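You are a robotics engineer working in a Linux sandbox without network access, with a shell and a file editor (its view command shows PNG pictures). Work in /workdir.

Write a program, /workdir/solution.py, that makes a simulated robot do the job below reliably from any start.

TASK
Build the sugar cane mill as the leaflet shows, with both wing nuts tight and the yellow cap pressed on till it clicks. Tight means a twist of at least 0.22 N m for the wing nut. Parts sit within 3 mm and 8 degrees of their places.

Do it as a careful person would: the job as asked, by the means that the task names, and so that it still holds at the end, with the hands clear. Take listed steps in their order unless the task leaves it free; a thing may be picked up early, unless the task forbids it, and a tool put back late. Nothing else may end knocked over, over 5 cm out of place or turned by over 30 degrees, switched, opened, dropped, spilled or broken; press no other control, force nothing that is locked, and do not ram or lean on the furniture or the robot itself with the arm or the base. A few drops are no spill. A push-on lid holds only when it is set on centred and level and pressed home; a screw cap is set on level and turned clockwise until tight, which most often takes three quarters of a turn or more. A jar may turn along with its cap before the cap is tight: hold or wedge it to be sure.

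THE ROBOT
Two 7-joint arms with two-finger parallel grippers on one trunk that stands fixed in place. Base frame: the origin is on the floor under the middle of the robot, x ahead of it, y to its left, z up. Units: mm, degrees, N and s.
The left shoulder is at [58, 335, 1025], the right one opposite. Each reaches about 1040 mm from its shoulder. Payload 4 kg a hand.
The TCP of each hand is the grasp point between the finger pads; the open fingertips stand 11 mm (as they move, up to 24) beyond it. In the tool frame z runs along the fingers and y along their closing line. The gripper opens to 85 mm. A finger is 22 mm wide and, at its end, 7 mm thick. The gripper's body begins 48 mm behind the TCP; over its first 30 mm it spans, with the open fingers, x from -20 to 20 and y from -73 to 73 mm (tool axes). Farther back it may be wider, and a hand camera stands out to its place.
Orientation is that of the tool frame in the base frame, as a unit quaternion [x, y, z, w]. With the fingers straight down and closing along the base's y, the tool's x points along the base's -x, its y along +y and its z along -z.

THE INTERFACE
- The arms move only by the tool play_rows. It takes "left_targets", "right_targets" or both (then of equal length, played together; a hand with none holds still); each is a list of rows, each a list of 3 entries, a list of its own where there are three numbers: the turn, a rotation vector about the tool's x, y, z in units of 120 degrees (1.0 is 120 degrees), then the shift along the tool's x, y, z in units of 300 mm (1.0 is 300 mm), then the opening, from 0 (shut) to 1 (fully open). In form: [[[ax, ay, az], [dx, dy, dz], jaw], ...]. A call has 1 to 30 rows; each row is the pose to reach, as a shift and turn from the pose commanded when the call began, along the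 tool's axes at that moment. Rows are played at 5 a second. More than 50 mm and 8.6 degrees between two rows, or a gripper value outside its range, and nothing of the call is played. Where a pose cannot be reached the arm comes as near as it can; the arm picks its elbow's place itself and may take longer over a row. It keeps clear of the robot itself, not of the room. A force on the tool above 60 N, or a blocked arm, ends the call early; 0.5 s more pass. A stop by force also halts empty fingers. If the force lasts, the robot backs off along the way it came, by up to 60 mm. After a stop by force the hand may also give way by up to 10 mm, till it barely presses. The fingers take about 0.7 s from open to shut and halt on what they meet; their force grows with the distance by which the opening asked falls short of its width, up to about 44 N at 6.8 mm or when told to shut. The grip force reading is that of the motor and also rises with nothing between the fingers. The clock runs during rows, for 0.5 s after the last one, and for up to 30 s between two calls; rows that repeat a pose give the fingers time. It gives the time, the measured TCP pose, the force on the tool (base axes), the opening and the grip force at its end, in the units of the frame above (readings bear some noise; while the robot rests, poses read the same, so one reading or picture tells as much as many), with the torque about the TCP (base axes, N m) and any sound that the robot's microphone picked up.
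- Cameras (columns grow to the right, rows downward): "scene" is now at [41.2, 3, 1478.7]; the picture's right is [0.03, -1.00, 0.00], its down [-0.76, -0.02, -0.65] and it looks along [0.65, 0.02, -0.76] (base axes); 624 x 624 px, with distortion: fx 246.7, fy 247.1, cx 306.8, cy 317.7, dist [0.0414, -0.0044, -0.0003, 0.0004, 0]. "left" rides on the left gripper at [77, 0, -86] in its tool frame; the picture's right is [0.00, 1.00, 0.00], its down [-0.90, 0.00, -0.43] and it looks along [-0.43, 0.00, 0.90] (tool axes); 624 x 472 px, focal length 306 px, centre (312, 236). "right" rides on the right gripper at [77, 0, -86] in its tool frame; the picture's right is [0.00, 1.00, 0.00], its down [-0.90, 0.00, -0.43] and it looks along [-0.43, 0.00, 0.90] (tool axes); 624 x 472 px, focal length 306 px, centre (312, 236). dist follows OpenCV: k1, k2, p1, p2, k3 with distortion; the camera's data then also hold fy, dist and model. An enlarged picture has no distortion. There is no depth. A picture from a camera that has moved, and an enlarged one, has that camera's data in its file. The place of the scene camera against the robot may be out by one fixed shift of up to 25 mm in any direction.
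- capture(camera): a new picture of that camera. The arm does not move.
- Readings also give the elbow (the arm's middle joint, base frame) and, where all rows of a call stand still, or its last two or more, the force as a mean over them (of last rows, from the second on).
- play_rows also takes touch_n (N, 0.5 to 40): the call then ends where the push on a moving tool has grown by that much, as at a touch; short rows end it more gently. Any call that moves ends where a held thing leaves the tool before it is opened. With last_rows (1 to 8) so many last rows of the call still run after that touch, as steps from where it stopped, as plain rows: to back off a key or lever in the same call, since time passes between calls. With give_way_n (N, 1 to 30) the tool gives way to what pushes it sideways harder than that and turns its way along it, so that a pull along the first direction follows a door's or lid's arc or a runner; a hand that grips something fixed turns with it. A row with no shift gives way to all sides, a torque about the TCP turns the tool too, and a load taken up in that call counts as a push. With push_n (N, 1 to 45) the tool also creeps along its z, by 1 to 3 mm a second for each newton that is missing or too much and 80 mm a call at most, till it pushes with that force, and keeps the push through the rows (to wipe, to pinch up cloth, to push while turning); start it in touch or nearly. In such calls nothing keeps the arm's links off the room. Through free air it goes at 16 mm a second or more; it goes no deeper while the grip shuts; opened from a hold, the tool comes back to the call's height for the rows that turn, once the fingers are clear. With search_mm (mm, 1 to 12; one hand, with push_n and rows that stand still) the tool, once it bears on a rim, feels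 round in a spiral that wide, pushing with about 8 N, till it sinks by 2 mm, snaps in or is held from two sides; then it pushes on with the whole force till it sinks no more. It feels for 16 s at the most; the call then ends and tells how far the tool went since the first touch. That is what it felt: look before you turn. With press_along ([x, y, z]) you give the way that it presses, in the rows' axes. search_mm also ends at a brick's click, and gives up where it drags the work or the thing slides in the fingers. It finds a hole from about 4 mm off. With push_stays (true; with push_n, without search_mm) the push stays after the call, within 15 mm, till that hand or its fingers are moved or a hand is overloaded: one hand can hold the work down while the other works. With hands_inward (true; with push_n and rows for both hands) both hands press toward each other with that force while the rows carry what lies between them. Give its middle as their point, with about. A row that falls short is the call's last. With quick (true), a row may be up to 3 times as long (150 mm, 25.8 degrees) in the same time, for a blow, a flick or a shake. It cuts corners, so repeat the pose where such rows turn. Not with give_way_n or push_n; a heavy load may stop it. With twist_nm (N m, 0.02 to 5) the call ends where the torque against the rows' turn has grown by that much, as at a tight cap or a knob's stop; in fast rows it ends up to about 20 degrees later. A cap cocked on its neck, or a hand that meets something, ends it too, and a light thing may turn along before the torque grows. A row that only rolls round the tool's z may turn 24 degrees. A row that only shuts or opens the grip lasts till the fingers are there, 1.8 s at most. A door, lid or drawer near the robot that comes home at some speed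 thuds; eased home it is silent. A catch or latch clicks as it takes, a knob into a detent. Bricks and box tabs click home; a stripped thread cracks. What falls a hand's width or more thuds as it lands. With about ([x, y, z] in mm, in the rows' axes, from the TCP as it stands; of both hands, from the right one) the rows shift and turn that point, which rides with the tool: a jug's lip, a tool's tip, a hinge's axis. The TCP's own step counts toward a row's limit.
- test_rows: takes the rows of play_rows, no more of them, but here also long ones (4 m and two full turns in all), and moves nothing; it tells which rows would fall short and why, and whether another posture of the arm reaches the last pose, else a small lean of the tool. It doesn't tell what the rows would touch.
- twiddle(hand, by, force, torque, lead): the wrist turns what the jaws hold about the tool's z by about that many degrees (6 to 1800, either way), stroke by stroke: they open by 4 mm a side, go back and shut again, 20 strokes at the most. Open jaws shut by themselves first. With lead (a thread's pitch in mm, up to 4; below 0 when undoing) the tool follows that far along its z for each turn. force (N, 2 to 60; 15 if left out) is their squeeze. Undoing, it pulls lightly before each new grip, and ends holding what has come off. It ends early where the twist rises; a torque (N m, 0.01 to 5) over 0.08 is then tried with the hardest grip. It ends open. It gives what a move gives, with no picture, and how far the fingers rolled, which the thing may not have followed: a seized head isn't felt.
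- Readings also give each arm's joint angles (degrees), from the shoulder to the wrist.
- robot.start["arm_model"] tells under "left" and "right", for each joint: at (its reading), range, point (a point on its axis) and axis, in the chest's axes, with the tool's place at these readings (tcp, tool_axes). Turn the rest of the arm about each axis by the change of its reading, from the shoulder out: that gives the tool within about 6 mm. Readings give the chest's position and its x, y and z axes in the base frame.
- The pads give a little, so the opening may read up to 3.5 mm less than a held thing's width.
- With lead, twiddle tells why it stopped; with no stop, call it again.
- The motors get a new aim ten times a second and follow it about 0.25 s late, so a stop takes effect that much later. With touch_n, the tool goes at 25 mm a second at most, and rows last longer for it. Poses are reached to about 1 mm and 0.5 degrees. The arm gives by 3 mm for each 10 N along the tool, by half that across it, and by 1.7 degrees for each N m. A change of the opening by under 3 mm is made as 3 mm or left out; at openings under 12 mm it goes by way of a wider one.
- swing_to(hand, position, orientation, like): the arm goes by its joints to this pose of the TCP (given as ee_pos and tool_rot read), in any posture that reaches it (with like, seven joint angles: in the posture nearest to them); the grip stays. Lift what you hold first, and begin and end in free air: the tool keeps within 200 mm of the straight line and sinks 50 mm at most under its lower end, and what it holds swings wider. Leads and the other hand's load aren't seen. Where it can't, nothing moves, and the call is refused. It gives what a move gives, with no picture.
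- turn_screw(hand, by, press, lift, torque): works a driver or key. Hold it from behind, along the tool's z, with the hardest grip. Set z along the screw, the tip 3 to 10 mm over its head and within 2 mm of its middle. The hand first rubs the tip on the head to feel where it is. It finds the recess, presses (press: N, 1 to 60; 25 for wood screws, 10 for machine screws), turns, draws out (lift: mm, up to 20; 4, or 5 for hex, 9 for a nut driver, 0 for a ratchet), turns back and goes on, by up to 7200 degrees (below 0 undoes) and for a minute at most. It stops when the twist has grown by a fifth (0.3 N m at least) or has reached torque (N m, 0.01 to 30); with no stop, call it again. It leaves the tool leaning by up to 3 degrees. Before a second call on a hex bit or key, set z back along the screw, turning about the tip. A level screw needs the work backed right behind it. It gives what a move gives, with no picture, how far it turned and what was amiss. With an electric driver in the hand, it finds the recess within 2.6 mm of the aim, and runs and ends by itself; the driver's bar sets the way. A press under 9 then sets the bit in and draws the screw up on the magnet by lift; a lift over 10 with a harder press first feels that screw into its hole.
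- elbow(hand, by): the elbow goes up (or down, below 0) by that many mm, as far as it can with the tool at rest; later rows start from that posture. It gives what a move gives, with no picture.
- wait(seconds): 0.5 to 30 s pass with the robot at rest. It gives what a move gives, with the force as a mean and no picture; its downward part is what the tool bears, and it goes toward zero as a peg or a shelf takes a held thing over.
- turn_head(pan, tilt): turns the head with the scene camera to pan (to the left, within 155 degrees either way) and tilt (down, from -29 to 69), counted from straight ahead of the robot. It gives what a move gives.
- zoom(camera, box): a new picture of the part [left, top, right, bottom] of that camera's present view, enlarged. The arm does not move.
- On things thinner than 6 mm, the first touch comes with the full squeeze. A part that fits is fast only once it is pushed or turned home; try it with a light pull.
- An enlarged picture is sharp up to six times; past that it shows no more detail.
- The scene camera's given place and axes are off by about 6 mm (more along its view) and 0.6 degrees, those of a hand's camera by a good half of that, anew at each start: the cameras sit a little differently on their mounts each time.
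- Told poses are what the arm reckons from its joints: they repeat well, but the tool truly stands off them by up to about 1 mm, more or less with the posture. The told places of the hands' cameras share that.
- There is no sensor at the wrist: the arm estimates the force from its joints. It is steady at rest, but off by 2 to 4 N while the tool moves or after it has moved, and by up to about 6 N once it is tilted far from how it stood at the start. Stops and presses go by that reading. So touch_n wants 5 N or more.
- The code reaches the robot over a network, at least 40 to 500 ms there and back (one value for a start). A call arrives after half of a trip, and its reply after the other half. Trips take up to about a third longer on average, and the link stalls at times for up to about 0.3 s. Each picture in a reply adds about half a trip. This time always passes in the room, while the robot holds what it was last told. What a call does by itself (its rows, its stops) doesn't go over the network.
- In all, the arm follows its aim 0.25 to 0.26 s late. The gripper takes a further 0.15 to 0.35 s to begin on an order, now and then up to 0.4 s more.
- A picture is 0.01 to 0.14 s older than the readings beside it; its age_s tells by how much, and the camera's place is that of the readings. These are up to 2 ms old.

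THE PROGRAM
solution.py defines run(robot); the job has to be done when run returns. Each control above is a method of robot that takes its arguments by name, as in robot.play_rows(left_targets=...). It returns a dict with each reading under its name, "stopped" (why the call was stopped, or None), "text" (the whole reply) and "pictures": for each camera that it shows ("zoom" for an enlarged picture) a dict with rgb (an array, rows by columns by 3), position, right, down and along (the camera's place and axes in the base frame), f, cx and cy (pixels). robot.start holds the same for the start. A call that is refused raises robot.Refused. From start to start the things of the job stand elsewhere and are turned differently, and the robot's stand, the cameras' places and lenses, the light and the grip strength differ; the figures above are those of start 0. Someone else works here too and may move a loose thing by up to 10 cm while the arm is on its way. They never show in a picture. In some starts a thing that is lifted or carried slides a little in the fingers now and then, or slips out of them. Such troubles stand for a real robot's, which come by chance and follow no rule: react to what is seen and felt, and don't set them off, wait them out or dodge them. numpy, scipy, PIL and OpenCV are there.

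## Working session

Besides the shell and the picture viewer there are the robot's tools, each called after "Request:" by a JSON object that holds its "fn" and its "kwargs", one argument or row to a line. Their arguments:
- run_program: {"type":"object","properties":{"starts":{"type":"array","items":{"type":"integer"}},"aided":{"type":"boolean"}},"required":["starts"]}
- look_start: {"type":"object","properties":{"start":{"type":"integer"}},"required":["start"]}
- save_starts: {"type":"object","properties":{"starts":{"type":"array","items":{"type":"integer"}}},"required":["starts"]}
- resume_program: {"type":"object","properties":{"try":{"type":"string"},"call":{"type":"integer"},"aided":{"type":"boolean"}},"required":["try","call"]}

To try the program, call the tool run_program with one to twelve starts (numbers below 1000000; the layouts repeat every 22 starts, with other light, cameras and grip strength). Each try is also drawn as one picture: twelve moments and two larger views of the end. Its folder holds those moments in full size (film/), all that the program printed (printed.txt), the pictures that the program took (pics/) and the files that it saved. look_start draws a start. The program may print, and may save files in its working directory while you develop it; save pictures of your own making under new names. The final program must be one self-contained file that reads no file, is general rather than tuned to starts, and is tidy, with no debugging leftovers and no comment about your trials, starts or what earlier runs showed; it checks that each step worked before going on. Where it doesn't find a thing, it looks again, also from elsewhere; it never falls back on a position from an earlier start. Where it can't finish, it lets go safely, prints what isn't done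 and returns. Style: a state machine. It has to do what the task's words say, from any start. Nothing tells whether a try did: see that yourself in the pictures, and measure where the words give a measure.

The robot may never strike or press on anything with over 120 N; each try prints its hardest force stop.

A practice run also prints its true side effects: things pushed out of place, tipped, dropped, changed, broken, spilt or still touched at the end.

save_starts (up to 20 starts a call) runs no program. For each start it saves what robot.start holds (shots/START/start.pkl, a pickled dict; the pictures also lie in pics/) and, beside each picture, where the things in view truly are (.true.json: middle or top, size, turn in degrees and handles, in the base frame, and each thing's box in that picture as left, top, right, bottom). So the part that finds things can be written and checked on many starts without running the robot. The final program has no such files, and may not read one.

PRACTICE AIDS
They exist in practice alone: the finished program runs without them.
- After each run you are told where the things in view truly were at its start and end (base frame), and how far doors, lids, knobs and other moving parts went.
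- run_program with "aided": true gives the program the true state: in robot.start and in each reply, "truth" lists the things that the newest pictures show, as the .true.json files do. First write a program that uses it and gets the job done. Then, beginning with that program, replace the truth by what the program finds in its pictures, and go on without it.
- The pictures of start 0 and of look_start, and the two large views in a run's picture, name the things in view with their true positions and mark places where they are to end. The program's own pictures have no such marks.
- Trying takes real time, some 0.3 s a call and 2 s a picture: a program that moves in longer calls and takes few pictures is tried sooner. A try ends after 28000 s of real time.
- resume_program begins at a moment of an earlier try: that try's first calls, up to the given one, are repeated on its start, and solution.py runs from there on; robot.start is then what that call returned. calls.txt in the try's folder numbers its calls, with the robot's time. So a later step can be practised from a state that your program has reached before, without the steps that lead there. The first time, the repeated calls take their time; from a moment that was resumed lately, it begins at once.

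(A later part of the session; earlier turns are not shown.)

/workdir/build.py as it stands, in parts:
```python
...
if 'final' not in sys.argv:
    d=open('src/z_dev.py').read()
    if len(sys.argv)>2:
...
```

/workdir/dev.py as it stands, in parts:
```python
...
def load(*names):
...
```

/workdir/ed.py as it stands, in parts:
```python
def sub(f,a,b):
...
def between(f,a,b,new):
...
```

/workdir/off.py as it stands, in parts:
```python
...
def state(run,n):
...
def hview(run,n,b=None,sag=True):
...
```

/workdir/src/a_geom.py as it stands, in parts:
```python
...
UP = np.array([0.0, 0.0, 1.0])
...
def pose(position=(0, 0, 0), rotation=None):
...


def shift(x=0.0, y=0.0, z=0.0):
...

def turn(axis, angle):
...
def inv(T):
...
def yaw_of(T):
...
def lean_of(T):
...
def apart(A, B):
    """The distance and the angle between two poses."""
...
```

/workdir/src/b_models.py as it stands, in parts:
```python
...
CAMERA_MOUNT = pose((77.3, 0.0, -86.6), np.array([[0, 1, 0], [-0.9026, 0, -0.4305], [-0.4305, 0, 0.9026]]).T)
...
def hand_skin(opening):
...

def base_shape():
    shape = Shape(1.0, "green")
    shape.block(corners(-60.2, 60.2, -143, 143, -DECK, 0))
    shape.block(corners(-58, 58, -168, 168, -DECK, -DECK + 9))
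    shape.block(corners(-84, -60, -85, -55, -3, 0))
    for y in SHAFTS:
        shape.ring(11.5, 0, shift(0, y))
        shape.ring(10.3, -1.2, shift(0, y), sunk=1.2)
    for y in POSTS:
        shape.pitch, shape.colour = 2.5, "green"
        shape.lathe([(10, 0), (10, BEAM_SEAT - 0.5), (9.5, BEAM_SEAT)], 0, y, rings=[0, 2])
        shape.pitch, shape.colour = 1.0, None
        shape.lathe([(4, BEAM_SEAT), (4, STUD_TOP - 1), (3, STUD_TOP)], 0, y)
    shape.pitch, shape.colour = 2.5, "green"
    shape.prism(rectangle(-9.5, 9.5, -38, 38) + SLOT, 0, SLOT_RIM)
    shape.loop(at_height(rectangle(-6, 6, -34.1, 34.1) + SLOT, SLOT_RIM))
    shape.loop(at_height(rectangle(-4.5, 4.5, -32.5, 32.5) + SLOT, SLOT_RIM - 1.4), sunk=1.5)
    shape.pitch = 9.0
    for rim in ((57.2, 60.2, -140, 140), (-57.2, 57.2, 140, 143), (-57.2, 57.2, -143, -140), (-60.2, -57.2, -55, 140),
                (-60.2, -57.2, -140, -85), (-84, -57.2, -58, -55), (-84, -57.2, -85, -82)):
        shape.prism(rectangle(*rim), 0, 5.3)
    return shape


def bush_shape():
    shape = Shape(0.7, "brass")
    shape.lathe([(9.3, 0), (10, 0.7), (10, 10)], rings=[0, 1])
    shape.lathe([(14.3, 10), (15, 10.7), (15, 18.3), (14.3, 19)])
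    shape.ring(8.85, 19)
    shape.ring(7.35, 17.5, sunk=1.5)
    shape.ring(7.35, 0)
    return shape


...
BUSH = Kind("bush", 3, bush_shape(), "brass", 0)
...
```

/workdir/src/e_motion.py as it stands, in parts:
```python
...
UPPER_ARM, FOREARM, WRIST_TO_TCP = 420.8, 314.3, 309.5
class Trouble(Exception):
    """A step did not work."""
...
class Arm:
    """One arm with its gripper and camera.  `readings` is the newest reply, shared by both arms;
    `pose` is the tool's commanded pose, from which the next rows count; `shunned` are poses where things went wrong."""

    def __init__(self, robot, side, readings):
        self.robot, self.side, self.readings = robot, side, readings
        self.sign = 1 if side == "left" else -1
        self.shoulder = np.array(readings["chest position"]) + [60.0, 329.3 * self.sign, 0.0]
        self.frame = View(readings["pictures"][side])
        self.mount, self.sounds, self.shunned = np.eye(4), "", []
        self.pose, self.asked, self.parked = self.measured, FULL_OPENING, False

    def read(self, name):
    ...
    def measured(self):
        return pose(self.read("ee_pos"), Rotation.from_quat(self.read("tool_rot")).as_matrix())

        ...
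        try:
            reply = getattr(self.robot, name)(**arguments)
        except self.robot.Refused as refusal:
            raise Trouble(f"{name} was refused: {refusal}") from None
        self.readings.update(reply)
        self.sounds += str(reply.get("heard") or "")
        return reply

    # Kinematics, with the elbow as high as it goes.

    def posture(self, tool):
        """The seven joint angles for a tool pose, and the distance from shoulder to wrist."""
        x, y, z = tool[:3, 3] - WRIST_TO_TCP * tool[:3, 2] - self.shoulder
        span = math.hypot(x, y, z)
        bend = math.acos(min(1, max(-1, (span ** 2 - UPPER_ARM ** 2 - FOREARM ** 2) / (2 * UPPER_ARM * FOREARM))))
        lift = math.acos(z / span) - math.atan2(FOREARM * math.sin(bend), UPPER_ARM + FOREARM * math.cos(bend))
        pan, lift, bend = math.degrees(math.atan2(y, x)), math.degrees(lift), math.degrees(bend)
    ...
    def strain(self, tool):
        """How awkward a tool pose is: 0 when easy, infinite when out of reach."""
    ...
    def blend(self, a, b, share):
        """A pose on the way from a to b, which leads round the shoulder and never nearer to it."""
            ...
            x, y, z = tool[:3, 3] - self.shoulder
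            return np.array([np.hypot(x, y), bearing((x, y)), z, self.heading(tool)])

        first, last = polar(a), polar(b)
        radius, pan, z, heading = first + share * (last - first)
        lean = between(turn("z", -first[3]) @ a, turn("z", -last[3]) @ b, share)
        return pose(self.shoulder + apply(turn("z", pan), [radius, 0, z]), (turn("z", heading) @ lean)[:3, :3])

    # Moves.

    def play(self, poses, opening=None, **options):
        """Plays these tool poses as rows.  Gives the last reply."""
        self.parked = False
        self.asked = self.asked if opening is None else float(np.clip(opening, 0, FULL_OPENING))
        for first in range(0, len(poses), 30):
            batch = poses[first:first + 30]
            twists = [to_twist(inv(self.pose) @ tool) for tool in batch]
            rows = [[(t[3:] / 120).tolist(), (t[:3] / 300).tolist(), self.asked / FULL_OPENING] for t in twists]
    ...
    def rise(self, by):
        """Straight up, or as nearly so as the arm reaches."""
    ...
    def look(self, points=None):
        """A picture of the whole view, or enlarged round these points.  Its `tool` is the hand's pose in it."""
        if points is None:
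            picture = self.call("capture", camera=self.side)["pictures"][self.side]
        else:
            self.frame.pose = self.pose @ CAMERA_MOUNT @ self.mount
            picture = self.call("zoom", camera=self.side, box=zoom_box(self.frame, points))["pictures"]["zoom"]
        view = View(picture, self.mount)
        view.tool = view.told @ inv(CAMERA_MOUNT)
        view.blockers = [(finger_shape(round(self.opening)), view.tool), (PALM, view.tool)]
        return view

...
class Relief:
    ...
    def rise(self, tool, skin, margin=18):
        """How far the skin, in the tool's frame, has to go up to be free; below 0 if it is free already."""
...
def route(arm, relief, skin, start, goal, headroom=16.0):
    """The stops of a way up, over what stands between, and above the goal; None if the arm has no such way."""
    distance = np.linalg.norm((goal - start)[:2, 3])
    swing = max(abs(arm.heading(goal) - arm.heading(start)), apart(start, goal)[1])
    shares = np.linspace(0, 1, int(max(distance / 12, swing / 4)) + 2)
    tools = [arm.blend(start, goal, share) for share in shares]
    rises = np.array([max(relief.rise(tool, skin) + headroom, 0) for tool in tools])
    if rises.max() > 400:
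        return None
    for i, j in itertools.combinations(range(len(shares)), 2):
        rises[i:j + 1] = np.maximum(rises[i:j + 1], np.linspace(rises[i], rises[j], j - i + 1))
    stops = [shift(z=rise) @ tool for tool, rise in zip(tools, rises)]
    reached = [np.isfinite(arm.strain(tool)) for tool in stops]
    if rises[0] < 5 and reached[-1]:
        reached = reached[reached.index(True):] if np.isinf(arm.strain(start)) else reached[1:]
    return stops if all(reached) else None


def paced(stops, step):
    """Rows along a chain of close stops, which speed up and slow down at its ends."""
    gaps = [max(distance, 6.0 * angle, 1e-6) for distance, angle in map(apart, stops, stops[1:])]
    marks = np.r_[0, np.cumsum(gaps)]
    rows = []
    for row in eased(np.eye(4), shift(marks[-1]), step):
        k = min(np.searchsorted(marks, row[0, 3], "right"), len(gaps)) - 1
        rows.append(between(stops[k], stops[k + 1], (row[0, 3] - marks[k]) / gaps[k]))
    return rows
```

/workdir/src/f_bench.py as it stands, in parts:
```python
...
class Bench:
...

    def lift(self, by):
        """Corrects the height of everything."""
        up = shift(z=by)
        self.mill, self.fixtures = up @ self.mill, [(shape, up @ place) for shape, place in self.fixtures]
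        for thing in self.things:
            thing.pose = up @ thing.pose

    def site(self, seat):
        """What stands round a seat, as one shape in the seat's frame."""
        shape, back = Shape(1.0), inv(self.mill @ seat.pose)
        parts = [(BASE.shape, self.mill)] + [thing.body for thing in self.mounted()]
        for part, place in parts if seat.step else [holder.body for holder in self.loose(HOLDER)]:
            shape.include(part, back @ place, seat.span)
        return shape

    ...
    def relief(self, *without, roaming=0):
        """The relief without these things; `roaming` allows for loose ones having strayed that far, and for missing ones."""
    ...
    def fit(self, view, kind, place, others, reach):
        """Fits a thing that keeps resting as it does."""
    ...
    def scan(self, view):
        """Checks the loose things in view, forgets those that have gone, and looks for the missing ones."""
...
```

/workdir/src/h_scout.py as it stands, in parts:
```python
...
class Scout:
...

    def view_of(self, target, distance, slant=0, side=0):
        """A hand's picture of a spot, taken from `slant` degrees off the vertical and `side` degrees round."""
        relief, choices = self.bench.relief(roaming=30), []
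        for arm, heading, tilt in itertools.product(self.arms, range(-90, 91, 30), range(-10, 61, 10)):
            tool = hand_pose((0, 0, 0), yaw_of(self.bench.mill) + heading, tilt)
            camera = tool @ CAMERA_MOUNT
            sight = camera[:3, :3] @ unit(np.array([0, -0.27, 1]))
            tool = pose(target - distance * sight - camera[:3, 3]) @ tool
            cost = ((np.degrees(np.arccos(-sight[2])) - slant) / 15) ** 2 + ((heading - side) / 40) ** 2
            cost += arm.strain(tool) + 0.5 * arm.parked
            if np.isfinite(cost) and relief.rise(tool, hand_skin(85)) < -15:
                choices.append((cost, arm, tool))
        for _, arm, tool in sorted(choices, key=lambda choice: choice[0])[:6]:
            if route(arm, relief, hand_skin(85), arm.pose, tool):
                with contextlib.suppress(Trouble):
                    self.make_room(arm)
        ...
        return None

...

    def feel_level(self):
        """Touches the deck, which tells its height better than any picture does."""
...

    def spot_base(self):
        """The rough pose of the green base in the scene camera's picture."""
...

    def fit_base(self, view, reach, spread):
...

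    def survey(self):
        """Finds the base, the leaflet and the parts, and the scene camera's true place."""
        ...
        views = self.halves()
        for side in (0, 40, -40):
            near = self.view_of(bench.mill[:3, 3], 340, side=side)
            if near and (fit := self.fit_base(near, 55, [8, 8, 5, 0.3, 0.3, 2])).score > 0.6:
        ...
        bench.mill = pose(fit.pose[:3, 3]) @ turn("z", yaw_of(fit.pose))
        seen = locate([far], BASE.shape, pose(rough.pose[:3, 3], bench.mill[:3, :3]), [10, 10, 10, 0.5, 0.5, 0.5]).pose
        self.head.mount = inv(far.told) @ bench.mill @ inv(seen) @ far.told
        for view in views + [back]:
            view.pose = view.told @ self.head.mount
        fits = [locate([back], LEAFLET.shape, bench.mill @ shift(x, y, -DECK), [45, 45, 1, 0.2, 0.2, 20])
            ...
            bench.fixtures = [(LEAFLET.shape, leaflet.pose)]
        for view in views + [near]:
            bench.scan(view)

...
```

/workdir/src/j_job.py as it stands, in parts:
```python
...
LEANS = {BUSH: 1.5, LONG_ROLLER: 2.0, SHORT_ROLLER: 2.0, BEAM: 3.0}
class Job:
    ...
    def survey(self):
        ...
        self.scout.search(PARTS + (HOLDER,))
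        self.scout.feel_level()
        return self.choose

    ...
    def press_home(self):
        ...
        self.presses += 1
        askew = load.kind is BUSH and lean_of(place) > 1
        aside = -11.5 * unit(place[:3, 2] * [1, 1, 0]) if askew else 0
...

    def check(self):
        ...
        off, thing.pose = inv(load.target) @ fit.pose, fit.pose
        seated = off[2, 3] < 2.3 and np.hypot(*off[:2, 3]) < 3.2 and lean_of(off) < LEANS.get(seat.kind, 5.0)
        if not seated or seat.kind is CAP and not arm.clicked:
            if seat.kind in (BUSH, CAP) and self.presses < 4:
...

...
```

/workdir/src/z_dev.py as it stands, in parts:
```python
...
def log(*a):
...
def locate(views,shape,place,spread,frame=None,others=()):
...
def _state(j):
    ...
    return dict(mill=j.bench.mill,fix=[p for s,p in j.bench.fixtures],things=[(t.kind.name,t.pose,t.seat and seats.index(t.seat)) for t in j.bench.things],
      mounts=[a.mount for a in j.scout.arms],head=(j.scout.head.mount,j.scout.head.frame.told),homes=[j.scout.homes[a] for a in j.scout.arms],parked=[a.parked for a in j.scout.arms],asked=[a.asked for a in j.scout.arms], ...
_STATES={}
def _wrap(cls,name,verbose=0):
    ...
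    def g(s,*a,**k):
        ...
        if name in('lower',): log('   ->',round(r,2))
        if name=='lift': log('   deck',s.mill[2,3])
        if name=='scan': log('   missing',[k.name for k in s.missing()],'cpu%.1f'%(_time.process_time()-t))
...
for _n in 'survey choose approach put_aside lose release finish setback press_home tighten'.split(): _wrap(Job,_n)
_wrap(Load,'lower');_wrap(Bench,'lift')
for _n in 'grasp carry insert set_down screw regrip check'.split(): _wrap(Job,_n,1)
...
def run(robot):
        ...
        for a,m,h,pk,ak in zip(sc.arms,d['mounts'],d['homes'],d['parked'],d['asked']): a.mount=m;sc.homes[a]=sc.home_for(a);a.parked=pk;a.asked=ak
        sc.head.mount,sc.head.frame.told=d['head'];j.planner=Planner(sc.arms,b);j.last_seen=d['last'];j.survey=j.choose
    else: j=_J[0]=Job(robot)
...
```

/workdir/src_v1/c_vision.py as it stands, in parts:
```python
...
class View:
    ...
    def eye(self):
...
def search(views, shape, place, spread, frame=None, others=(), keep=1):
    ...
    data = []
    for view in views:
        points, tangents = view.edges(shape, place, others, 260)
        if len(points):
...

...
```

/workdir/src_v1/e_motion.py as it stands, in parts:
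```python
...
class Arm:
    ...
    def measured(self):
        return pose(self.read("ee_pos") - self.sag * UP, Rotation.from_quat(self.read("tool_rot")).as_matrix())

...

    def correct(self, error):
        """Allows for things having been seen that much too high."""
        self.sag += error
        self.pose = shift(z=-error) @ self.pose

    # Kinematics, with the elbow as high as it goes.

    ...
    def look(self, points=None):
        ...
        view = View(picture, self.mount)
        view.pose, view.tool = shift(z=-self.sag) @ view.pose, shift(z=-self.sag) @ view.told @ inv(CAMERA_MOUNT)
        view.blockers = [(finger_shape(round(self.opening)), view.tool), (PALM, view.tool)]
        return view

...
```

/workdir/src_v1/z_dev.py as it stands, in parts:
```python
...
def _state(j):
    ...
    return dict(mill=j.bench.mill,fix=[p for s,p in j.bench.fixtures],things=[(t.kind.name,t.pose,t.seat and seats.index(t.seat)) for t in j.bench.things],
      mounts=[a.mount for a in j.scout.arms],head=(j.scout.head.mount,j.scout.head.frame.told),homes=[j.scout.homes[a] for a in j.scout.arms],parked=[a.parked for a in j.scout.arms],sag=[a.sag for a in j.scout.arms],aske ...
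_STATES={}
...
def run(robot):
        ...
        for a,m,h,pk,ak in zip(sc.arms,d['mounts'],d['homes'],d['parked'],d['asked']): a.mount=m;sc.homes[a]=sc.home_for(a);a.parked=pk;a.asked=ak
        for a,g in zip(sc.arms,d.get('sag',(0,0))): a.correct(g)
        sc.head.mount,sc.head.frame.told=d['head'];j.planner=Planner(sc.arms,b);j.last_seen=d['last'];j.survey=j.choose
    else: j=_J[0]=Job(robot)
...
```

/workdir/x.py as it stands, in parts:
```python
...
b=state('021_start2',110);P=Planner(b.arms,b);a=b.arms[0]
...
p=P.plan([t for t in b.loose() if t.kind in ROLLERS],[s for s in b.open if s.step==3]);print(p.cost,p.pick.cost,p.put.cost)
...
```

```bash
cd /workdir && python - <<'E'
from ed import *
sub('e_motion.py','''from which the next rows count; `shunned` are poses where things went wrong."""''','''from which the next rows count; `sag` is how far below its told place it is;
    `shunned` are poses where things went wrong."""''')
sub('e_motion.py','self.mount, self.sounds, self.shunned = np.eye(4), "", []','self.mount, self.sag, self.sounds, self.shunned = np.eye(4), 0.0, "", []')
sub('e_motion.py','pose(self.read("ee_pos"),','pose(self.read("ee_pos") - self.sag * UP,')
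sub('e_motion.py','''    # Kinematics''','''    def correct(self, error):
        """Allows for things having been seen that much too high."""
        self.sag += error
        self.pose = shift(z=-error) @ self.pose

    # Kinematics''')
sub('e_motion.py','''        view.tool = view.told @ inv(CAMERA_MOUNT)
''','''        view.pose, view.tool = shift(z=-self.sag) @ view.pose, shift(z=-self.sag) @ view.told @ inv(CAMERA_MOUNT)
''')
sub('e_motion.py','''    # Moves.
''','''    def blend_joints(self, a, b, share):
        """A pose on the way from a to b on which every joint turns evenly."""
        joints = (1 - share) * self.posture(a)[0] + share * self.posture(b)[0]
        pan, lift, _, bend, twist, flex, roll = joints * [-self.sign, 1, 1, 1, self.sign, 1, self.sign]
        elbow = pose(self.shoulder) @ turn("z", pan) @ turn("y", lift) @ shift(z=UPPER_ARM)
        wrist = elbow @ turn("y", bend) @ shift(z=FOREARM)
        return wrist @ turn("z", twist) @ turn("y", flex) @ turn("z", roll + 180) @ shift(z=WRIST_TO_TCP)

    # Moves.
''')
between('e_motion.py','    tools = [arm.blend(start, goal, share) for share in shares]','\n\ndef paced','''    for blend in (arm.blend, arm.blend_joints):
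        tools = [start] + [blend(start, goal, share) for share in shares[1:-1]] + [goal]
        rises = np.array([max(relief.rise(tool, skin) + headroom, 0) for tool in tools])
        for i, j in itertools.combinations(range(len(shares)), 2):
            rises[i:j + 1] = np.maximum(rises[i:j + 1], np.linspace(rises[i], rises[j], j - i + 1))
        stops = [shift(z=rise) @ tool for tool, rise in zip(tools, rises)]
        reached = [np.isfinite(arm.strain(tool)) for tool in stops]
        if rises[0] < 5 and reached[-1]:
            reached = reached[reached.index(True):] if np.isinf(arm.strain(start)) else reached[1:]
        if rises.max() < 400 and all(reached):
            return stops
    return None
''')
between('f_bench.py','    def lift(self, by):','    def site(','')
between('h_scout.py','    def feel_level(self):','    def spot_base','')
sub('j_job.py','        self.scout.feel_level()\n','')
sub('h_scout.py','def view_of(self, target, distance, slant=0, side=0):','def view_of(self, target, distance, slant=0, side=0, arms=None):')
sub('h_scout.py','itertools.product(self.arms, range(-90, 91, 30)','itertools.product(arms or self.arms, range(-90, 91, 30)')
between('h_scout.py','        for side in (0, 40, -40):\n','        seen = locate([far]','''        views += self.measure_base()
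''')
sub('h_scout.py','''        for view in views + [back]:
            view.pose''','''        for view in views[:2] + [back]:
            view.pose''')
sub('h_scout.py','for view in views + [near]:','for view in views:')
sub('h_scout.py','''    def survey(self):''','''    def measure_base(self):
        """Looks at the base with each hand: the first one finds its pose, the second how much higher it sees things."""
        bench, views = self.bench, []
        for arm in sorted(self.arms, key=lambda arm: np.linalg.norm(arm.shoulder - bench.mill[:3, 3])):
            for side in (0, 40, -40):
                view = self.view_of(bench.mill[:3, 3], 340, side=side, arms=[arm])
                if view and (fit := self.fit_base(view, 10 if views else 55, [8, 8, 5, 0.3, 0.3, 2])).score > 0.6:
                    if views:
                        arm.correct(fit.pose[2, 3] - bench.mill[2, 3])
                    else:
                        bench.mill = pose(fit.pose[:3, 3]) @ turn("z", yaw_of(fit.pose))
                    views.append(view)
                    break
        if not views:
            raise Trouble("the hands' cameras do not show the base clearly")
        return views[:1]

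    def survey(self):''')
sub('h_scout.py','''        bench, views = self.bench, []
        for arm in sorted''','''        bench, first = self.bench, None
        for arm in sorted''')
between('h_scout.py','                if view and (fit := self.fit_base(view, 10 if','    def survey(self):','''                if view and (fit := self.fit_base(view, 10 if first else 55, [8, 8, 5, 0.3, 0.3, 2])).score > 0.6:
                    if first:
                        arm.correct(fit.pose[2, 3] - bench.mill[2, 3])
                    else:
                        first, bench.mill = view, pose(fit.pose[:3, 3]) @ turn("z", yaw_of(fit.pose))
                    break
        if not first:
            raise Trouble("the hands' cameras do not show the base clearly")
        return first

''')
sub('h_scout.py','        views += self.measure_base()\n','        near = self.measure_base()\n')
sub('h_scout.py','for view in views[:2] + [back]:','for view in views + [back]:')
sub('h_scout.py','''        for view in views:
            bench.scan(view)''','''        for view in views + [near]:
            bench.scan(view)''')
sub('j_job.py','''        seated = off[2, 3] < 2.3 and np.hypot(*off[:2, 3]) < 3.2 and lean_of(off) < LEANS.get(seat.kind, 5.0)
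''','''        highest, steepest = (0.9, 0.8) if seat.kind is BUSH and not self.presses else (2.8, LEANS.get(seat.kind, 5.0))
        seated = off[2, 3] < highest and lean_of(off) < steepest and np.hypot(*off[:2, 3]) < 3.2
''')
sub('j_job.py','askew = load.kind is BUSH and lean_of(place) > 1','askew = load.kind is BUSH and lean_of(place) > 1.5')
sub('z_dev.py',"parked=[a.parked for a in j.scout.arms],","parked=[a.parked for a in j.scout.arms],sag=[a.sag for a in j.scout.arms],")
sub('z_dev.py',"        sc.head.mount,sc.head","        for a,g in zip(sc.arms,d.get('sag',(0,0))): a.correct(g)\n        sc.head.mount,sc.head")
sub('z_dev.py',"_wrap(Bench,'lift')","_wrap(Scout,'measure_base')")
sub('z_dev.py',"if name=='lift': log('   deck',s.mill[2,3])","if name=='measure_base': log('   deck %.1f'%s.bench.mill[2,3],[round(float(a.sag),1) for a in s.arms])")
E
cat > y.py <<'E'
from off import *
import re
src=open('src/b_models.py').read();f=src[src.index('def base_shape'):src.index('def bush_shape')]
V=[]
for d in sorted(glob.glob('runs/020_*')):
    run=d[5:];b=state(run,30);V.append((hview(run,15,b,0),b.mill))
for nm,g in (('as is',f),('+.25',f.replace('140','140.25').replace('143','143.25')),('rim5',f.replace('5.3','5.0')),('rim6',f.replace('5.3','6.0'))):
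    exec(g);S=base_shape();F=[locate([v],S,m,[3,3,3,0.3,0.3,1]) for v,m in V];print(nm,'%.3f'%np.mean([x.score for x in F]),np.array([x.pose[2,3]-760 for x in F])-[.4,-.45,.05,-.85,.1,1.4,-1.3,.65])
E
python y.py; cat >> x.py <<'E'
for s in np.linspace(0,1,6):
    T=a.blend_joints(start,p.hover,s);print(T[:3,3].round(),round(lean_of(-T)),a.strain(T))
print(apart(a.blend_joints(start,p.hover,1),p.hover),len(route(a,rel,hand_skin(85),start,p.hover)))
E
python x.py | tail -7
```

```text
as is 0.822 [0.39 0.29 0.47 0.33 0.44 0.68 0.82 0.84]
+.25 0.820 [0.31 0.17 0.4  0.2  0.32 0.62 0.63 0.75]
rim5 0.821 [0.5  0.51 0.57 0.41 0.48 0.76 0.91 0.86]
rim6 0.822 [0.22 0.09 0.35 0.16 0.31 0.53 0.57 0.69]
[720. 410. 808.] 0 0.19431280293359887
[708. 411. 794.] 9 0.047156027560248476
[702. 412. 787.] 18 0.051518343484083656
[702. 413. 786.] 27 0.11238365768096091
[709. 411. 793.] 36 0.20478120591075805
[720. 404. 806.] 45 0.3740455371242704
(np.float64(0.0), np.float64(1.342634529269132e-14)) 47
```

```bash
cd /workdir && ls && wc -l src/*.py && cat build.py && ls runs | tail -20
```

```text
build.py
c1.py
c2.py
cal.pkl
cal.py
dev.py
e1.py
e2.py
e3.py
ed.py
ins.py
leaf.pkl
lg.py
m1.py
m2.py
m3.py
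m4.py
m5.py
m6.py
m7.py
m8.py
o1.py
o1.txt
o2.txt
off.py
ortho.py
p1.py
p2.py
pfit.py
pics
pmodels.py
q1.py
q2.py
r5.py
runs
s1.py
s2.py
s3.py
s4.py
s5.py
s6.py
s7.py
sheet.py
shots
solution.py
src
src_v1
start0
sv.py
t1.py
t2.py
v
x.py
y.py
   264 src/a_geom.py
   260 src/b_models.py
   222 src/c_vision.py
   105 src/d_colour.py
   317 src/e_motion.py
   156 src/f_bench.py
   237 src/g_plan.py
   180 src/h_scout.py
   152 src/i_load.py
   308 src/j_job.py
    50 src/lib0.py
    77 src/lib1.py
    51 src/x_collect.py
    76 src/z_dev.py
  2455 total
import sys,glob,pickle,zlib,base64,json
parts=sorted(glob.glob('src/[a-j]_*.py'))
s=''.join(open(p).read() for p in parts)
if 'final' not in sys.argv:
    d=open('src/z_dev.py').read()
    if len(sys.argv)>2:
        st=pickle.load(open(glob.glob(f'runs/{sys.argv[1]}*')[0]+'/states.pkl','rb'));n=int(sys.argv[2]);x=dict(st[n],n=n)
        x['pics']={c:dict(json.load(open(f'shots/0/pics/000_{c}.json')),rgb=(624 if c=='scene' else 472,624,3)) for c in('left','right','scene')}
        d=d.replace('RESUME=None','RESUME='+repr(base64.b64encode(zlib.compress(pickle.dumps(x))).decode()))
    s+=d
    import os
    if os.environ.get('EXP'): s+=open(os.environ['EXP']).read()
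compile(s,'solution.py','exec');open('solution.py','w').write(s);print(len(s.splitlines()),'lines')
010_start3
011_start3
012_start3
013_start3
014_start3
015_start3
016_start3
017_start3
018_start3
019_start3
020_start0
020_start1
020_start2
020_start4
020_start5
020_start7
020_start8
020_start9
021_start2
021_start8
```

```bash
cd /workdir && cat src/a_*.py src/b_*.py
```

```text
"""Builds the table-top sugar cane mill of the leaflet with two arms.

Every part has a small CAD model.  Parts are found by colour, measured by fitting the
models' edges to pictures, and put in place under force control.  Units: mm, degrees, N.
"""
import contextlib
import functools
import itertools
import math

import cv2
import numpy as np
from scipy.ndimage import gaussian_filter1d
from scipy.optimize import least_squares
from scipy.spatial import ConvexHull
from scipy.spatial.transform import Rotation

# ------------------------------------------------------------------ poses

UP = np.array([0.0, 0.0, 1.0])


def unit(v):
    return v / np.linalg.norm(v, axis=-1, keepdims=True)


def wrap(angle, period=360.0):
    return (angle + period / 2) % period - period / 2


def pose(position=(0, 0, 0), rotation=None):
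    T = np.eye(4)
    T[:3, 3] = position
    if rotation is not None:
        T[:3, :3] = rotation
    return T


def shift(x=0.0, y=0.0, z=0.0):
    return pose((x, y, z))


def turn(axis, angle):
    i, j = {"x": (1, 2), "y": (2, 0), "z": (0, 1)}[axis]
    T = np.eye(4)
    T[i, i] = T[j, j] = np.cos(np.radians(angle))
    T[j, i] = np.sin(np.radians(angle))
    T[i, j] = -T[j, i]
    return T


def inv(T):
    return pose(-T[:3, :3].T @ T[:3, 3], T[:3, :3].T)


def apply(T, points):
    return np.asarray(points, float) @ T[:3, :3].T + T[:3, 3]


def from_twist(twist):
    """The pose of [shift in mm, rotation vector in degrees]."""
    return pose(twist[:3], Rotation.from_rotvec(twist[3:], degrees=True).as_matrix())


def to_twist(T):
    return np.r_[T[:3, 3], Rotation.from_matrix(T[:3, :3]).as_rotvec(degrees=True)]


def yaw_of(T):
    return np.degrees(np.arctan2(T[1, 0] - T[0, 1], T[0, 0] + T[1, 1]))


def lean_of(T):
    return np.degrees(np.arccos(np.clip(T[2, 2], -1, 1)))


def bearing(v):
    return np.degrees(np.arctan2(v[1], v[0]))


def apart(A, B):
    """The distance and the angle between two poses."""
    twist = to_twist(inv(A) @ B)
    return np.linalg.norm(twist[:3]), np.linalg.norm(twist[3:])


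def swivel(T, point, angle):
    """The pose turned about the vertical through a point."""
    return pose(point) @ turn("z", angle) @ pose(-np.asarray(point)) @ T


def between(A, B, share):
    return A @ from_twist(share * to_twist(inv(A) @ B))


def hand_pose(position, heading=0.0, tilt=0.0, roll=0.0):
    """Fingers down, the camera on the side of `heading`, the fingers leaning that way by `tilt`."""
    return pose(position) @ turn("z", heading) @ turn("y", -tilt) @ turn("x", 180 + roll)


# ------------------------------------------------------------------ shapes

def circle(radius, count=40):
    a = np.linspace(0, 2 * np.pi, count, endpoint=False)
    return radius * np.c_[np.cos(a), np.sin(a)]


def rectangle(x0, x1, y0, y1):
    return np.array([[x0, y0], [x1, y0], [x1, y1], [x0, y1]], float)


def square(half):
    return rectangle(-half, half, -half, half)


def rounded(half_x, half_y, radius):
    a = np.radians(np.linspace(0, 90, 5))
    arc = np.c_[half_x - radius + radius * np.cos(a), half_y - radius + radius * np.sin(a)]
    half = np.r_[arc, arc[::-1] * [-1, 1]]
    return np.r_[half, -half]


def inset(polygon, by):
    """An anticlockwise polygon with its sides moved inward."""
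    along = unit(np.roll(polygon, -1, 0) - polygon)
    after = np.c_[-along[:, 1], along[:, 0]]
    before = np.roll(after, 1, 0)
    return polygon + by * (before + after) / (1 + np.sum(before * after, 1))[:, None]


def at_height(polygon, z):
    return np.c_[polygon, np.full(len(polygon), float(z))]


def corners(x0, x1, y0, y1, z0, z1):
    return np.array(list(itertools.product((x0, x1), (y0, y1), (z0, z1))), float)


class Solid:
    """A convex body."""

    def __init__(self, points, colour=None):
        hull = ConvexHull(points)
        self.colour, self.volume = colour, hull.volume
        self.points, self.triangles = hull.points[hull.vertices], hull.points[hull.simplices]
        self.planes = np.unique(hull.equations.round(5), axis=0)
        shares = np.abs(np.linalg.det(self.triangles - self.points[0]))
        self.centre = np.average((self.triangles.sum(1) + self.points[0]) / 4, 0, shares)
        self.radius = np.linalg.norm(self.points - self.centre, axis=1).max()

    def skin(self, pitch):
        """Points all over the surface, about `pitch` apart."""
        found = [self.points]
        for triangle in self.triangles:
            count = int(np.linalg.norm(triangle - np.roll(triangle, 1, 0), axis=1).max() / pitch) + 1
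            i, j = np.nonzero(np.add.outer(np.arange(count + 1), np.arange(count + 1)) <= count)
            found.append(np.c_[i, j, count - i - j] @ triangle / count)
        found = np.vstack(found)
        return found[np.unique(np.rint(found / pitch), axis=0, return_index=True)[1]]

    def chord(self, eye, points, grow=0.0):
        """The length of each line of sight that runs inside the body."""
        rays, towards = points - eye, self.centre - eye
        lengths, chords = np.linalg.norm(rays, axis=1), np.zeros(len(points))
        near = (rays @ towards) ** 2 > (towards @ towards - (self.radius + 1) ** 2) * lengths ** 2
        if near.any():
            slope = rays[near] @ self.planes[:, :3].T
            t = (grow - self.planes[:, :3] @ eye - self.planes[:, 3]) / np.where(np.abs(slope) < 1e-9, 1e-9, slope)
            enters = np.where(slope <= -1e-9, t, 0).max(1)
            leaves = np.minimum(np.where(slope > -1e-9, t, 1).min(1), 1)
            chords[near] = np.maximum(leaves - np.maximum(enters, 0), 0) * lengths[near]
        return chords


class Shape:
    """Convex bodies, the points of their sharp edges, and round surfaces, whose outline moves with the eye."""

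    def __init__(self, pitch, colour=None):
        self.pitch, self.colour = pitch, colour
        self.solids, self.rounds = [], []
        self.points, self.tangents, self.sunk = np.zeros((0, 3)), np.zeros((0, 3)), np.zeros(0)

    def _add(self, points, tangents, sunk):
        self.points = np.r_[self.points, points]
        self.tangents = np.r_[self.tangents, tangents]
        self.sunk = np.r_[self.sunk, np.broadcast_to(sunk, len(points))]

    def line(self, a, b, sunk=0.0):
        a, b = np.asarray(a, float), np.asarray(b, float)
        count = int(round(np.linalg.norm(b - a) / self.pitch))
        if count:
            share = (np.arange(count)[:, None] + 0.5) / count
            self._add(a + share * (b - a), np.tile(unit(b - a), (count, 1)), sunk)

    def loop(self, points, sunk=0.0):
        for a, b in zip(points, np.roll(points, -1, 0)):
            self.line(a, b, sunk)

    def ring(self, radius, z, place=np.eye(4), sunk=0.0):
        """A circular edge; `sunk` is its depth inside a body that has no hole of its own."""
        way = circle(1.0, max(24, int(2 * np.pi * radius / self.pitch)))
        self._add(apply(place, at_height(radius * way, z)),
                  at_height(way[:, ::-1] * [-1, 1], 0) @ place[:3, :3].T, sunk)

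    def lathe(self, profile, x=0.0, y=0.0, rings=None):
        """A convex turned body from (radius, z) pairs; `rings` picks the sharp ones."""
        self.block(np.vstack([at_height(circle(r) + [x, y], z) for r, z in profile]))
        for k in range(len(profile)) if rings is None else rings:
            self.ring(*profile[k], shift(x, y))
        for (r0, z0), (r1, z1) in zip(profile, profile[1:]):
            count = int((z1 - z0) / self.pitch) if z1 - z0 > 2 else 0
            for share in (np.arange(count) + 0.5) / max(count, 1):
                self.rounds.append((x, y, z0 + share * (z1 - z0), r0 + share * (r1 - r0), (r1 - r0) / (z1 - z0)))

    def prism(self, polygon, z0, z1, below=0.0, above=0.0, place=np.eye(4), pieces=None):
        """An upright polygon with chamfered rims; `pieces` are its convex parts if it is not convex."""
        def layers(outline):
            steps = [(below, z0)] + [(0, z0 + below)] * (below > 0) + [(0, z1 - above)] * (above > 0) + [(above, z1)]
            return [apply(place, at_height(inset(outline, by), z)) for by, z in steps]

        for layer in layers(polygon):
            self.loop(layer)
        for corner in polygon:
            self.line(*apply(place, [[*corner, z0 + below], [*corner, z1 - above]]))
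        for piece in [polygon] if pieces is None else pieces:
            self.block(np.vstack(layers(piece)))

    def block(self, points):
        """A body that hides and collides, but whose edges are not looked for."""
        self.solids.append(Solid(points, self.colour))

    def include(self, other, place, span):
        """Takes in another upright shape, with those of its edges that lie within `span` of the z axis."""
        points = apply(place, other.points)
        near = np.hypot(points[:, 0], points[:, 1]) < span
        self._add(points[near], other.tangents[near] @ place[:3, :3].T, other.sunk[near])
        rounds = [(*apply(place, centre), radius, slope) for *centre, radius, slope in other.rounds]
        self.rounds += [(x, y, z, radius, slope) for x, y, z, radius, slope in rounds if np.hypot(x, y) + radius < span]
        self.solids += [Solid(apply(place, solid.points), solid.colour) for solid in other.solids]

    def hull_points(self):
        return np.vstack([solid.points for solid in self.solids])

    def skin(self, pitch):
        return np.vstack([solid.skin(pitch) for solid in self.solids])

    def edges_from(self, eye):
        """The edge points and their tangents that an eye (in the shape's frame) sees."""
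        points, tangents, sunk = [self.points], [self.tangents], [self.sunk]
        if self.rounds:
            x, y, z, r, slope = np.array(self.rounds).T
            towards = np.arctan2(eye[1] - y, eye[0] - x)
            cosine = (r + slope * (eye[2] - z)) / np.maximum(np.hypot(eye[0] - x, eye[1] - y), 1e-6)
            seen = np.abs(cosine) < 0.97
            for side in (-1, 1):
                a = towards + side * np.arccos(np.clip(cosine, -1, 1))
                points.append(np.c_[x + r * np.cos(a), y + r * np.sin(a), z][seen])
                tangents.append(unit(np.c_[slope * np.cos(a), slope * np.sin(a), np.ones_like(a)])[seen])
                sunk.append(np.zeros(seen.sum()))
        points, tangents, sunk = np.vstack(points), np.vstack(tangents), np.concatenate(sunk)
        free = np.ones(len(points), bool)
        for solid in self.solids:
            free[free] = solid.chord(eye, points[free], -0.05) < 0.25 + 1.7 * sunk[free]
        return points[free], tangents[free]


# ------------------------------------------------------------------ the gripper

FULL_OPENING = 85.0
CAMERA_MOUNT = pose((77.3, 0.0, -86.6), np.array([[0, 1, 0], [-0.9026, 0, -0.4305], [-0.4305, 0, 0.9026]]).T)


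def fingertip(opening):
    """How far the fingertips stand beyond the TCP; they swing on a parallelogram."""
    return np.sqrt(57.5 ** 2 - (opening / 2 - 5.7) ** 2) - 33.0


def pad_shape(opening):
    """The finger pads, whose edges show the hand's camera where it sits."""
    shape, tip = Shape(0.7), fingertip(opening)
    a = np.radians([0, 30, 60, 90])
    corner = np.c_[6.5 + 4.5 * np.cos(a), tip - 4.5 + 4.5 * np.sin(a)]
    outline = np.r_[[[11, tip - 37.6]], corner, corner[::-1] * [-1, 1], [[-11, tip - 37.6]]]
    for side in (-1, 1):
        face, seam, back = (np.insert(outline, 1, side * (opening / 2 + y), axis=1) for y in (0.1, 1.7, 6.8))
        shape.loop(face)
        for a, b in ((back[0], back[1]), (seam[0], seam[1]), (seam[0], seam[-1]), (face[0], back[0]), (face[3], back[3])):
            shape.line(a, b)
        shape.block(np.r_[face, back])
        shape.block(corners(-7.5, 7.5, side * (opening / 2 + 1.6), side * (opening / 2 + 25), tip - 70, tip - 36.6))
        shape.block(corners(-19.5, 19.5, side * (opening / 2 - 3), side * (opening / 2 + 25), tip - 70, tip - 50))
    return shape


@functools.lru_cache(maxsize=None)
def finger_shape(opening):
    shape, half, tip = Shape(1.0), opening / 2, fingertip(opening)
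    for side in (-1, 1):
        for boxes in ([(x, half, half + 6.7, tip - 38, tip - back) for x, back in ((6.5, 0), (9.7, 1.3), (11, 4.5))],
                      [(7.5, half + 5, half + 13.5, tip - 40, tip - 6.5)],
                      [(13.5, half + 1, half + 32, tip - 58, tip - 46), (9, half + 6, half + 14, tip - 34, tip - 33)],
                      [(19.5, half + 0.5, half + 15, tip - 52, tip - 37), (19.5, 6, 20, -85, -75)],
                      [(13.5, half + 18, half + 32, tip - 58, tip - 44), (13.5, 50, 68, -88, -74)]):
            shape.block(np.vstack([corners(-x, x, side * y0, side * y1, z0, z1) for x, y0, y1, z0, z1 in boxes]))
    return shape


def wrist_shape():
    """The palm, the cameras and the last links of the arm."""
    shape = Shape(1.0)
    shape.block(np.r_[corners(-20, 20, -24, 24, -52, -48), at_height(circle(40, 12), -90), at_height(circle(44, 12), -150)])
    shape.block(corners(-58, -28, -22, 22, -128, -72))
    shape.block(np.r_[corners(62, 102, -17, 17, -118, -72), corners(35, 36, -6, 6, -125, -105)])
    shape.block(corners(0, 92, -50, 50, -195, -142))
    shape.block(np.r_[at_height(circle(46, 12), -150), at_height(circle(58, 12), -360)])
    return shape


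WRIST = wrist_shape()
PALM = Shape(1.0)
PALM.solids = WRIST.solids[:1]
WRIST_SKIN = np.vstack([solid.skin(pitch) for solid, pitch in zip(WRIST.solids, (10, 12, 10, 18, 25))])


@functools.lru_cache(maxsize=None)
def hand_skin(opening):
    fingers = finger_shape(opening).solids
    return np.vstack([WRIST_SKIN] + [solid.skin(pitch) for solid, pitch in zip(fingers, (4, 6, 9, 9, 10) * 2)])


# ------------------------------------------------------------------ the kit
# The mill's frame: the origin is the middle hole of the deck, x points to the back, y to the left.

DECK, USUAL_DECK = 40.0, 760.0
SHAFTS = (0.0, 54.0, -54.0)
POSTS = (116.0, -116.0)
SLOT, SLOT_RIM = (-42.0, 27.0), 13.8
BEAM_SEAT, BEAM_TOP, STUD_TOP, PITCH = 80.0, 96.0, 105.0, 1.25
HOLDER_HOLES, HOLDER_SLOT = (-97.3, -22.6, 52.0), shift(110, 0, 4) @ turn("z", 90)


def base_shape():
    shape = Shape(1.0, "green")
    shape.block(corners(-60.2, 60.2, -143, 143, -DECK, 0))
    shape.block(corners(-58, 58, -168, 168, -DECK, -DECK + 9))
    shape.block(corners(-84, -60, -85, -55, -3, 0))
    for y in SHAFTS:
        shape.ring(11.5, 0, shift(0, y))
        shape.ring(10.3, -1.2, shift(0, y), sunk=1.2)
    for y in POSTS:
        shape.pitch, shape.colour = 2.5, "green"
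        shape.lathe([(10, 0), (10, BEAM_SEAT - 0.5), (9.5, BEAM_SEAT)], 0, y, rings=[0, 2])
        shape.pitch, shape.colour = 1.0, None
        shape.lathe([(4, BEAM_SEAT), (4, STUD_TOP - 1), (3, STUD_TOP)], 0, y)
    shape.pitch, shape.colour = 2.5, "green"
    shape.prism(rectangle(-9.5, 9.5, -38, 38) + SLOT, 0, SLOT_RIM)
    shape.loop(at_height(rectangle(-6, 6, -34.1, 34.1) + SLOT, SLOT_RIM))
    shape.loop(at_height(rectangle(-4.5, 4.5, -32.5, 32.5) + SLOT, SLOT_RIM - 1.4), sunk=1.5)
    shape.pitch = 9.0
    for rim in ((57.2, 60.2, -140, 140), (-57.2, 57.2, 140, 143), (-57.2, 57.2, -143, -140), (-60.2, -57.2, -55, 140),
                (-60.2, -57.2, -140, -85), (-84, -57.2, -58, -55), (-84, -57.2, -85, -82)):
        shape.prism(rectangle(*rim), 0, 5.3)
    return shape


def bush_shape():
    shape = Shape(0.7, "brass")
    shape.lathe([(9.3, 0), (10, 0.7), (10, 10)], rings=[0, 1])
    shape.lathe([(14.3, 10), (15, 10.7), (15, 18.3), (14.3, 19)])
    shape.ring(8.85, 19)
    shape.ring(7.35, 17.5, sunk=1.5)
    shape.ring(7.35, 0)
    return shape


def roller_shape(square_top, pin=0.0):
    shape = Shape(1.0)
    shape.lathe([(5.2, 0), (7, 1.8), (7, 15.6)], rings=[0, 1])
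    shape.pitch = 2.0
    shape.lathe([(24.6, 15.6), (25, 16), (25, 21.6)], rings=[1, 2])
    shape.lathe([(25, 80.6), (25, 86.2), (24.6, 86.6)])
    shape.colour = "wood"
    shape.lathe([(25, 21.6), (25, 80.6)], rings=[])
    shape.pitch, shape.colour = 0.7, None
    shape.lathe([(7, 86.6), (7, 101.35), (5.65, 102.7)])
    shape.prism(square(4.65), 102.7, square_top, above=1.35)
    if pin:
        shape.lathe([(3.3, square_top), (3.3, square_top + pin - 1), (2.3, square_top + pin)])
    return shape


def guide_shape():
    shape = Shape(1.5)
    outline = np.array([[-31, 0], [31, 0], [32, 1.4], [32, 62.1], [26, 70], [-26, 70], [-32, 62.1], [-32, 1.4]])
    shape.prism(outline, -4, 4, 0.7, 0.7, place=turn("x", 90))
    for side in (-1, 1):
        shape.ring(17.4, side * 4, shift(z=42) @ turn("x", 90))
        shape.ring(15.9, side * 2.5, shift(z=42) @ turn("x", 90), sunk=1.5)
    return shape


def beam_shape():
    shape = Shape(3.0, "green")
    shape.prism(rounded(136, 21, 11), 0, 16, 1.2, 1.2)
    shape.pitch = 1.0
    for x in SHAFTS + POSTS:
        for z in (0, 16):
            shape.ring(7.6 if x in SHAFTS else 4.7, z, shift(x))
    return shape


def nut_shape():
    shape = Shape(0.6, "brass")
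    shape.lathe([(8.35, 0), (9, 0.65), (9, 11.35), (8.35, 12)])
    shape.ring(4.35, 12)
    shape.ring(4.35, 0)
    wing = np.array([[6, 2.9], [15, 5], [20, 12], [19.5, 18], [16, 20], [6, 12.2]])
    for angle in (0, 180):
        shape.prism(wing, -2.05, 2.05, 0.65, 0.65, place=turn("z", angle) @ turn("x", 90))
    return shape


def gear_shape():
    shape = Shape(0.9, "red")
    tooth = np.array([[21.95, -4.1], [26.8, -3.1], [30.4, -1.6], [30.4, 1.6], [26.8, 3.1], [21.95, 4.1]])
    spins = [turn("z", 30 * k)[:2, :2].T for k in range(12)]
    rooted = tooth - np.outer([2, 0, 0, 0, 0, 2], [1, 0])
    core = np.vstack([tooth[[0, -1]] @ spin for spin in spins])
    shape.prism(np.vstack([tooth @ spin for spin in spins]), 0, 10, 0.8, 0.8,
                pieces=[rooted @ spin for spin in spins] + [core])
    shape.lathe([(13, 10), (13, 21.3), (12.3, 22)])
    shape.pitch = 0.3
    shape.loop(at_height(square(5.1), 22))
    shape.loop(at_height(square(6.2), 0))
    return shape


def crank_shape():
    shape = Shape(0.9, "black")
    shape.lathe([(12.3, 0), (13, 0.7), (13, 15.3), (12.3, 16)])
    shape.loop(at_height(square(5.15), 16))
    shape.loop(at_height(square(6.5), 0))
    shape.pitch = 1.8
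    shape.prism(np.array([[10.5, -7.5], [94, -7.5], [98, -3.5], [98, 3.5], [94, 7.5], [10.5, 7.5]]), 4, 12, 0.7, 0.7)
    shape.colour = "wood"
    shape.lathe([(7.5, 12), (11, 55), (9.1, 69), (8.1, 70)], 88, 0, rings=[0, 3])
    shape.colour = None
    shape.block(np.vstack([at_height(circle(7, 6) + [88, 0], z) for z in (0, 4)]))
    return shape


def cap_shape():
    shape = Shape(0.7, "brass")
    shape.lathe([(11.3, 0), (12, 0.7), (12, 10), (12, 14), (9, 17)])
    shape.ring(5.2, 0)
    shape.ring(3.7, 1.5, sunk=1.5)
    return shape


def holder_shape():
    shape = Shape(3.0, "wood")
    shape.prism(rounded(125, 42, 4.6), 0, 22, above=1.0)
    shape.pitch = 1.0
    for x in HOLDER_HOLES:
        shape.ring(7.8, 22, shift(x))
    return shape


def leaflet_shape():
    shape = Shape(6.0)
    leaning = shift(z=3.7) @ turn("z", -90) @ turn("x", 60)
    shape.loop(apply(leaning, at_height(rectangle(-210, 210, 0, 300), 0)))
    for low in range(0, 300, 30):
        shape.block(apply(leaning, corners(-210, 210, low, low + 30, -3, 0)))
    return shape


def resting_poses(shape, period):
    """The ways in which a shape can lie on the level z = 0, the upright one first."""
    hull = Solid(shape.hull_points())
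    centre = np.average([solid.centre for solid in shape.solids], 0, [solid.volume for solid in shape.solids])
    found = {0: np.eye(4)}
    for *normal, offset in hull.planes:
        normal = np.array(normal)
        foot = centre - (normal @ centre + offset) * normal
        rim = hull.planes[hull.planes[:, :3] @ normal < 0.9999]
        slack = -(rim[:, :3] @ foot + rim[:, 3]) / np.linalg.norm(np.cross(rim[:, :3], normal), axis=1).clip(1e-6)
        lean = np.degrees(np.arccos(np.clip(-normal[2], -1, 1)))
        side = bearing(normal) if period and 3 < lean < 177 else 0.0
        if slack.min() > (0.06 if period else 0.04) * np.linalg.norm(centre - foot) and lean > 3:
            key = round(lean / 12), round(side % (period or 360) / 20) % round((period or 360) / 20)
            found.setdefault(key, shift(z=-offset) @ turn("y", lean) @ turn("z", -side))
    return list(found.values())


class Kind:
    """A kind of thing.  It repeats every `period` degrees about its z (0: round), its outline every `outline`."""

    def __init__(self, name, count, shape, colour, period, outline=None, may_fall=True):
        self.name, self.count, self.shape, self.colour, self.period = name, count, shape, colour, period
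        self.outline = period if outline is None else outline
        self.rests = resting_poses(shape, self.outline) if may_fall else [np.eye(4)]
        self.hull = Solid(shape.hull_points())
        low, high = self.hull.points.min(0), self.hull.points.max(0)
        self.middle, self.radius, self.height = (low + high) / 2, np.linalg.norm(high - low) / 2, high[2]
        self.patch = 0.1 * sum(solid.volume for solid in shape.solids if solid.colour == colour) ** (2 / 3) + 60

    def skin(self):
        return self.shape.skin(6.0)


BASE = Kind("base", 1, base_shape(), "green", 360, may_fall=False)
BUSH = Kind("bush", 3, bush_shape(), "brass", 0)
LONG_ROLLER = Kind("long roller", 1, roller_shape(142.2, 10), "wood", 90, 0)
SHORT_ROLLER = Kind("short roller", 2, roller_shape(124), "wood", 90, 0)
GUIDE = Kind("cane guide", 1, guide_shape(), None, 180)
BEAM = Kind("top beam", 1, beam_shape(), "green", 180)
NUT = Kind("wing nut", 2, nut_shape(), "brass", 180)
GEAR = Kind("gear", 3, gear_shape(), "red", 90, 30)
CRANK = Kind("crank", 1, crank_shape(), "black", 360)
CAP = Kind("cap", 1, cap_shape(), "brass", 0)
HOLDER = Kind("holder", 1, holder_shape(), "wood", 360, 180, may_fall=False)
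LEAFLET = Kind("leaflet", 1, leaflet_shape(), None, 360, may_fall=False)
```

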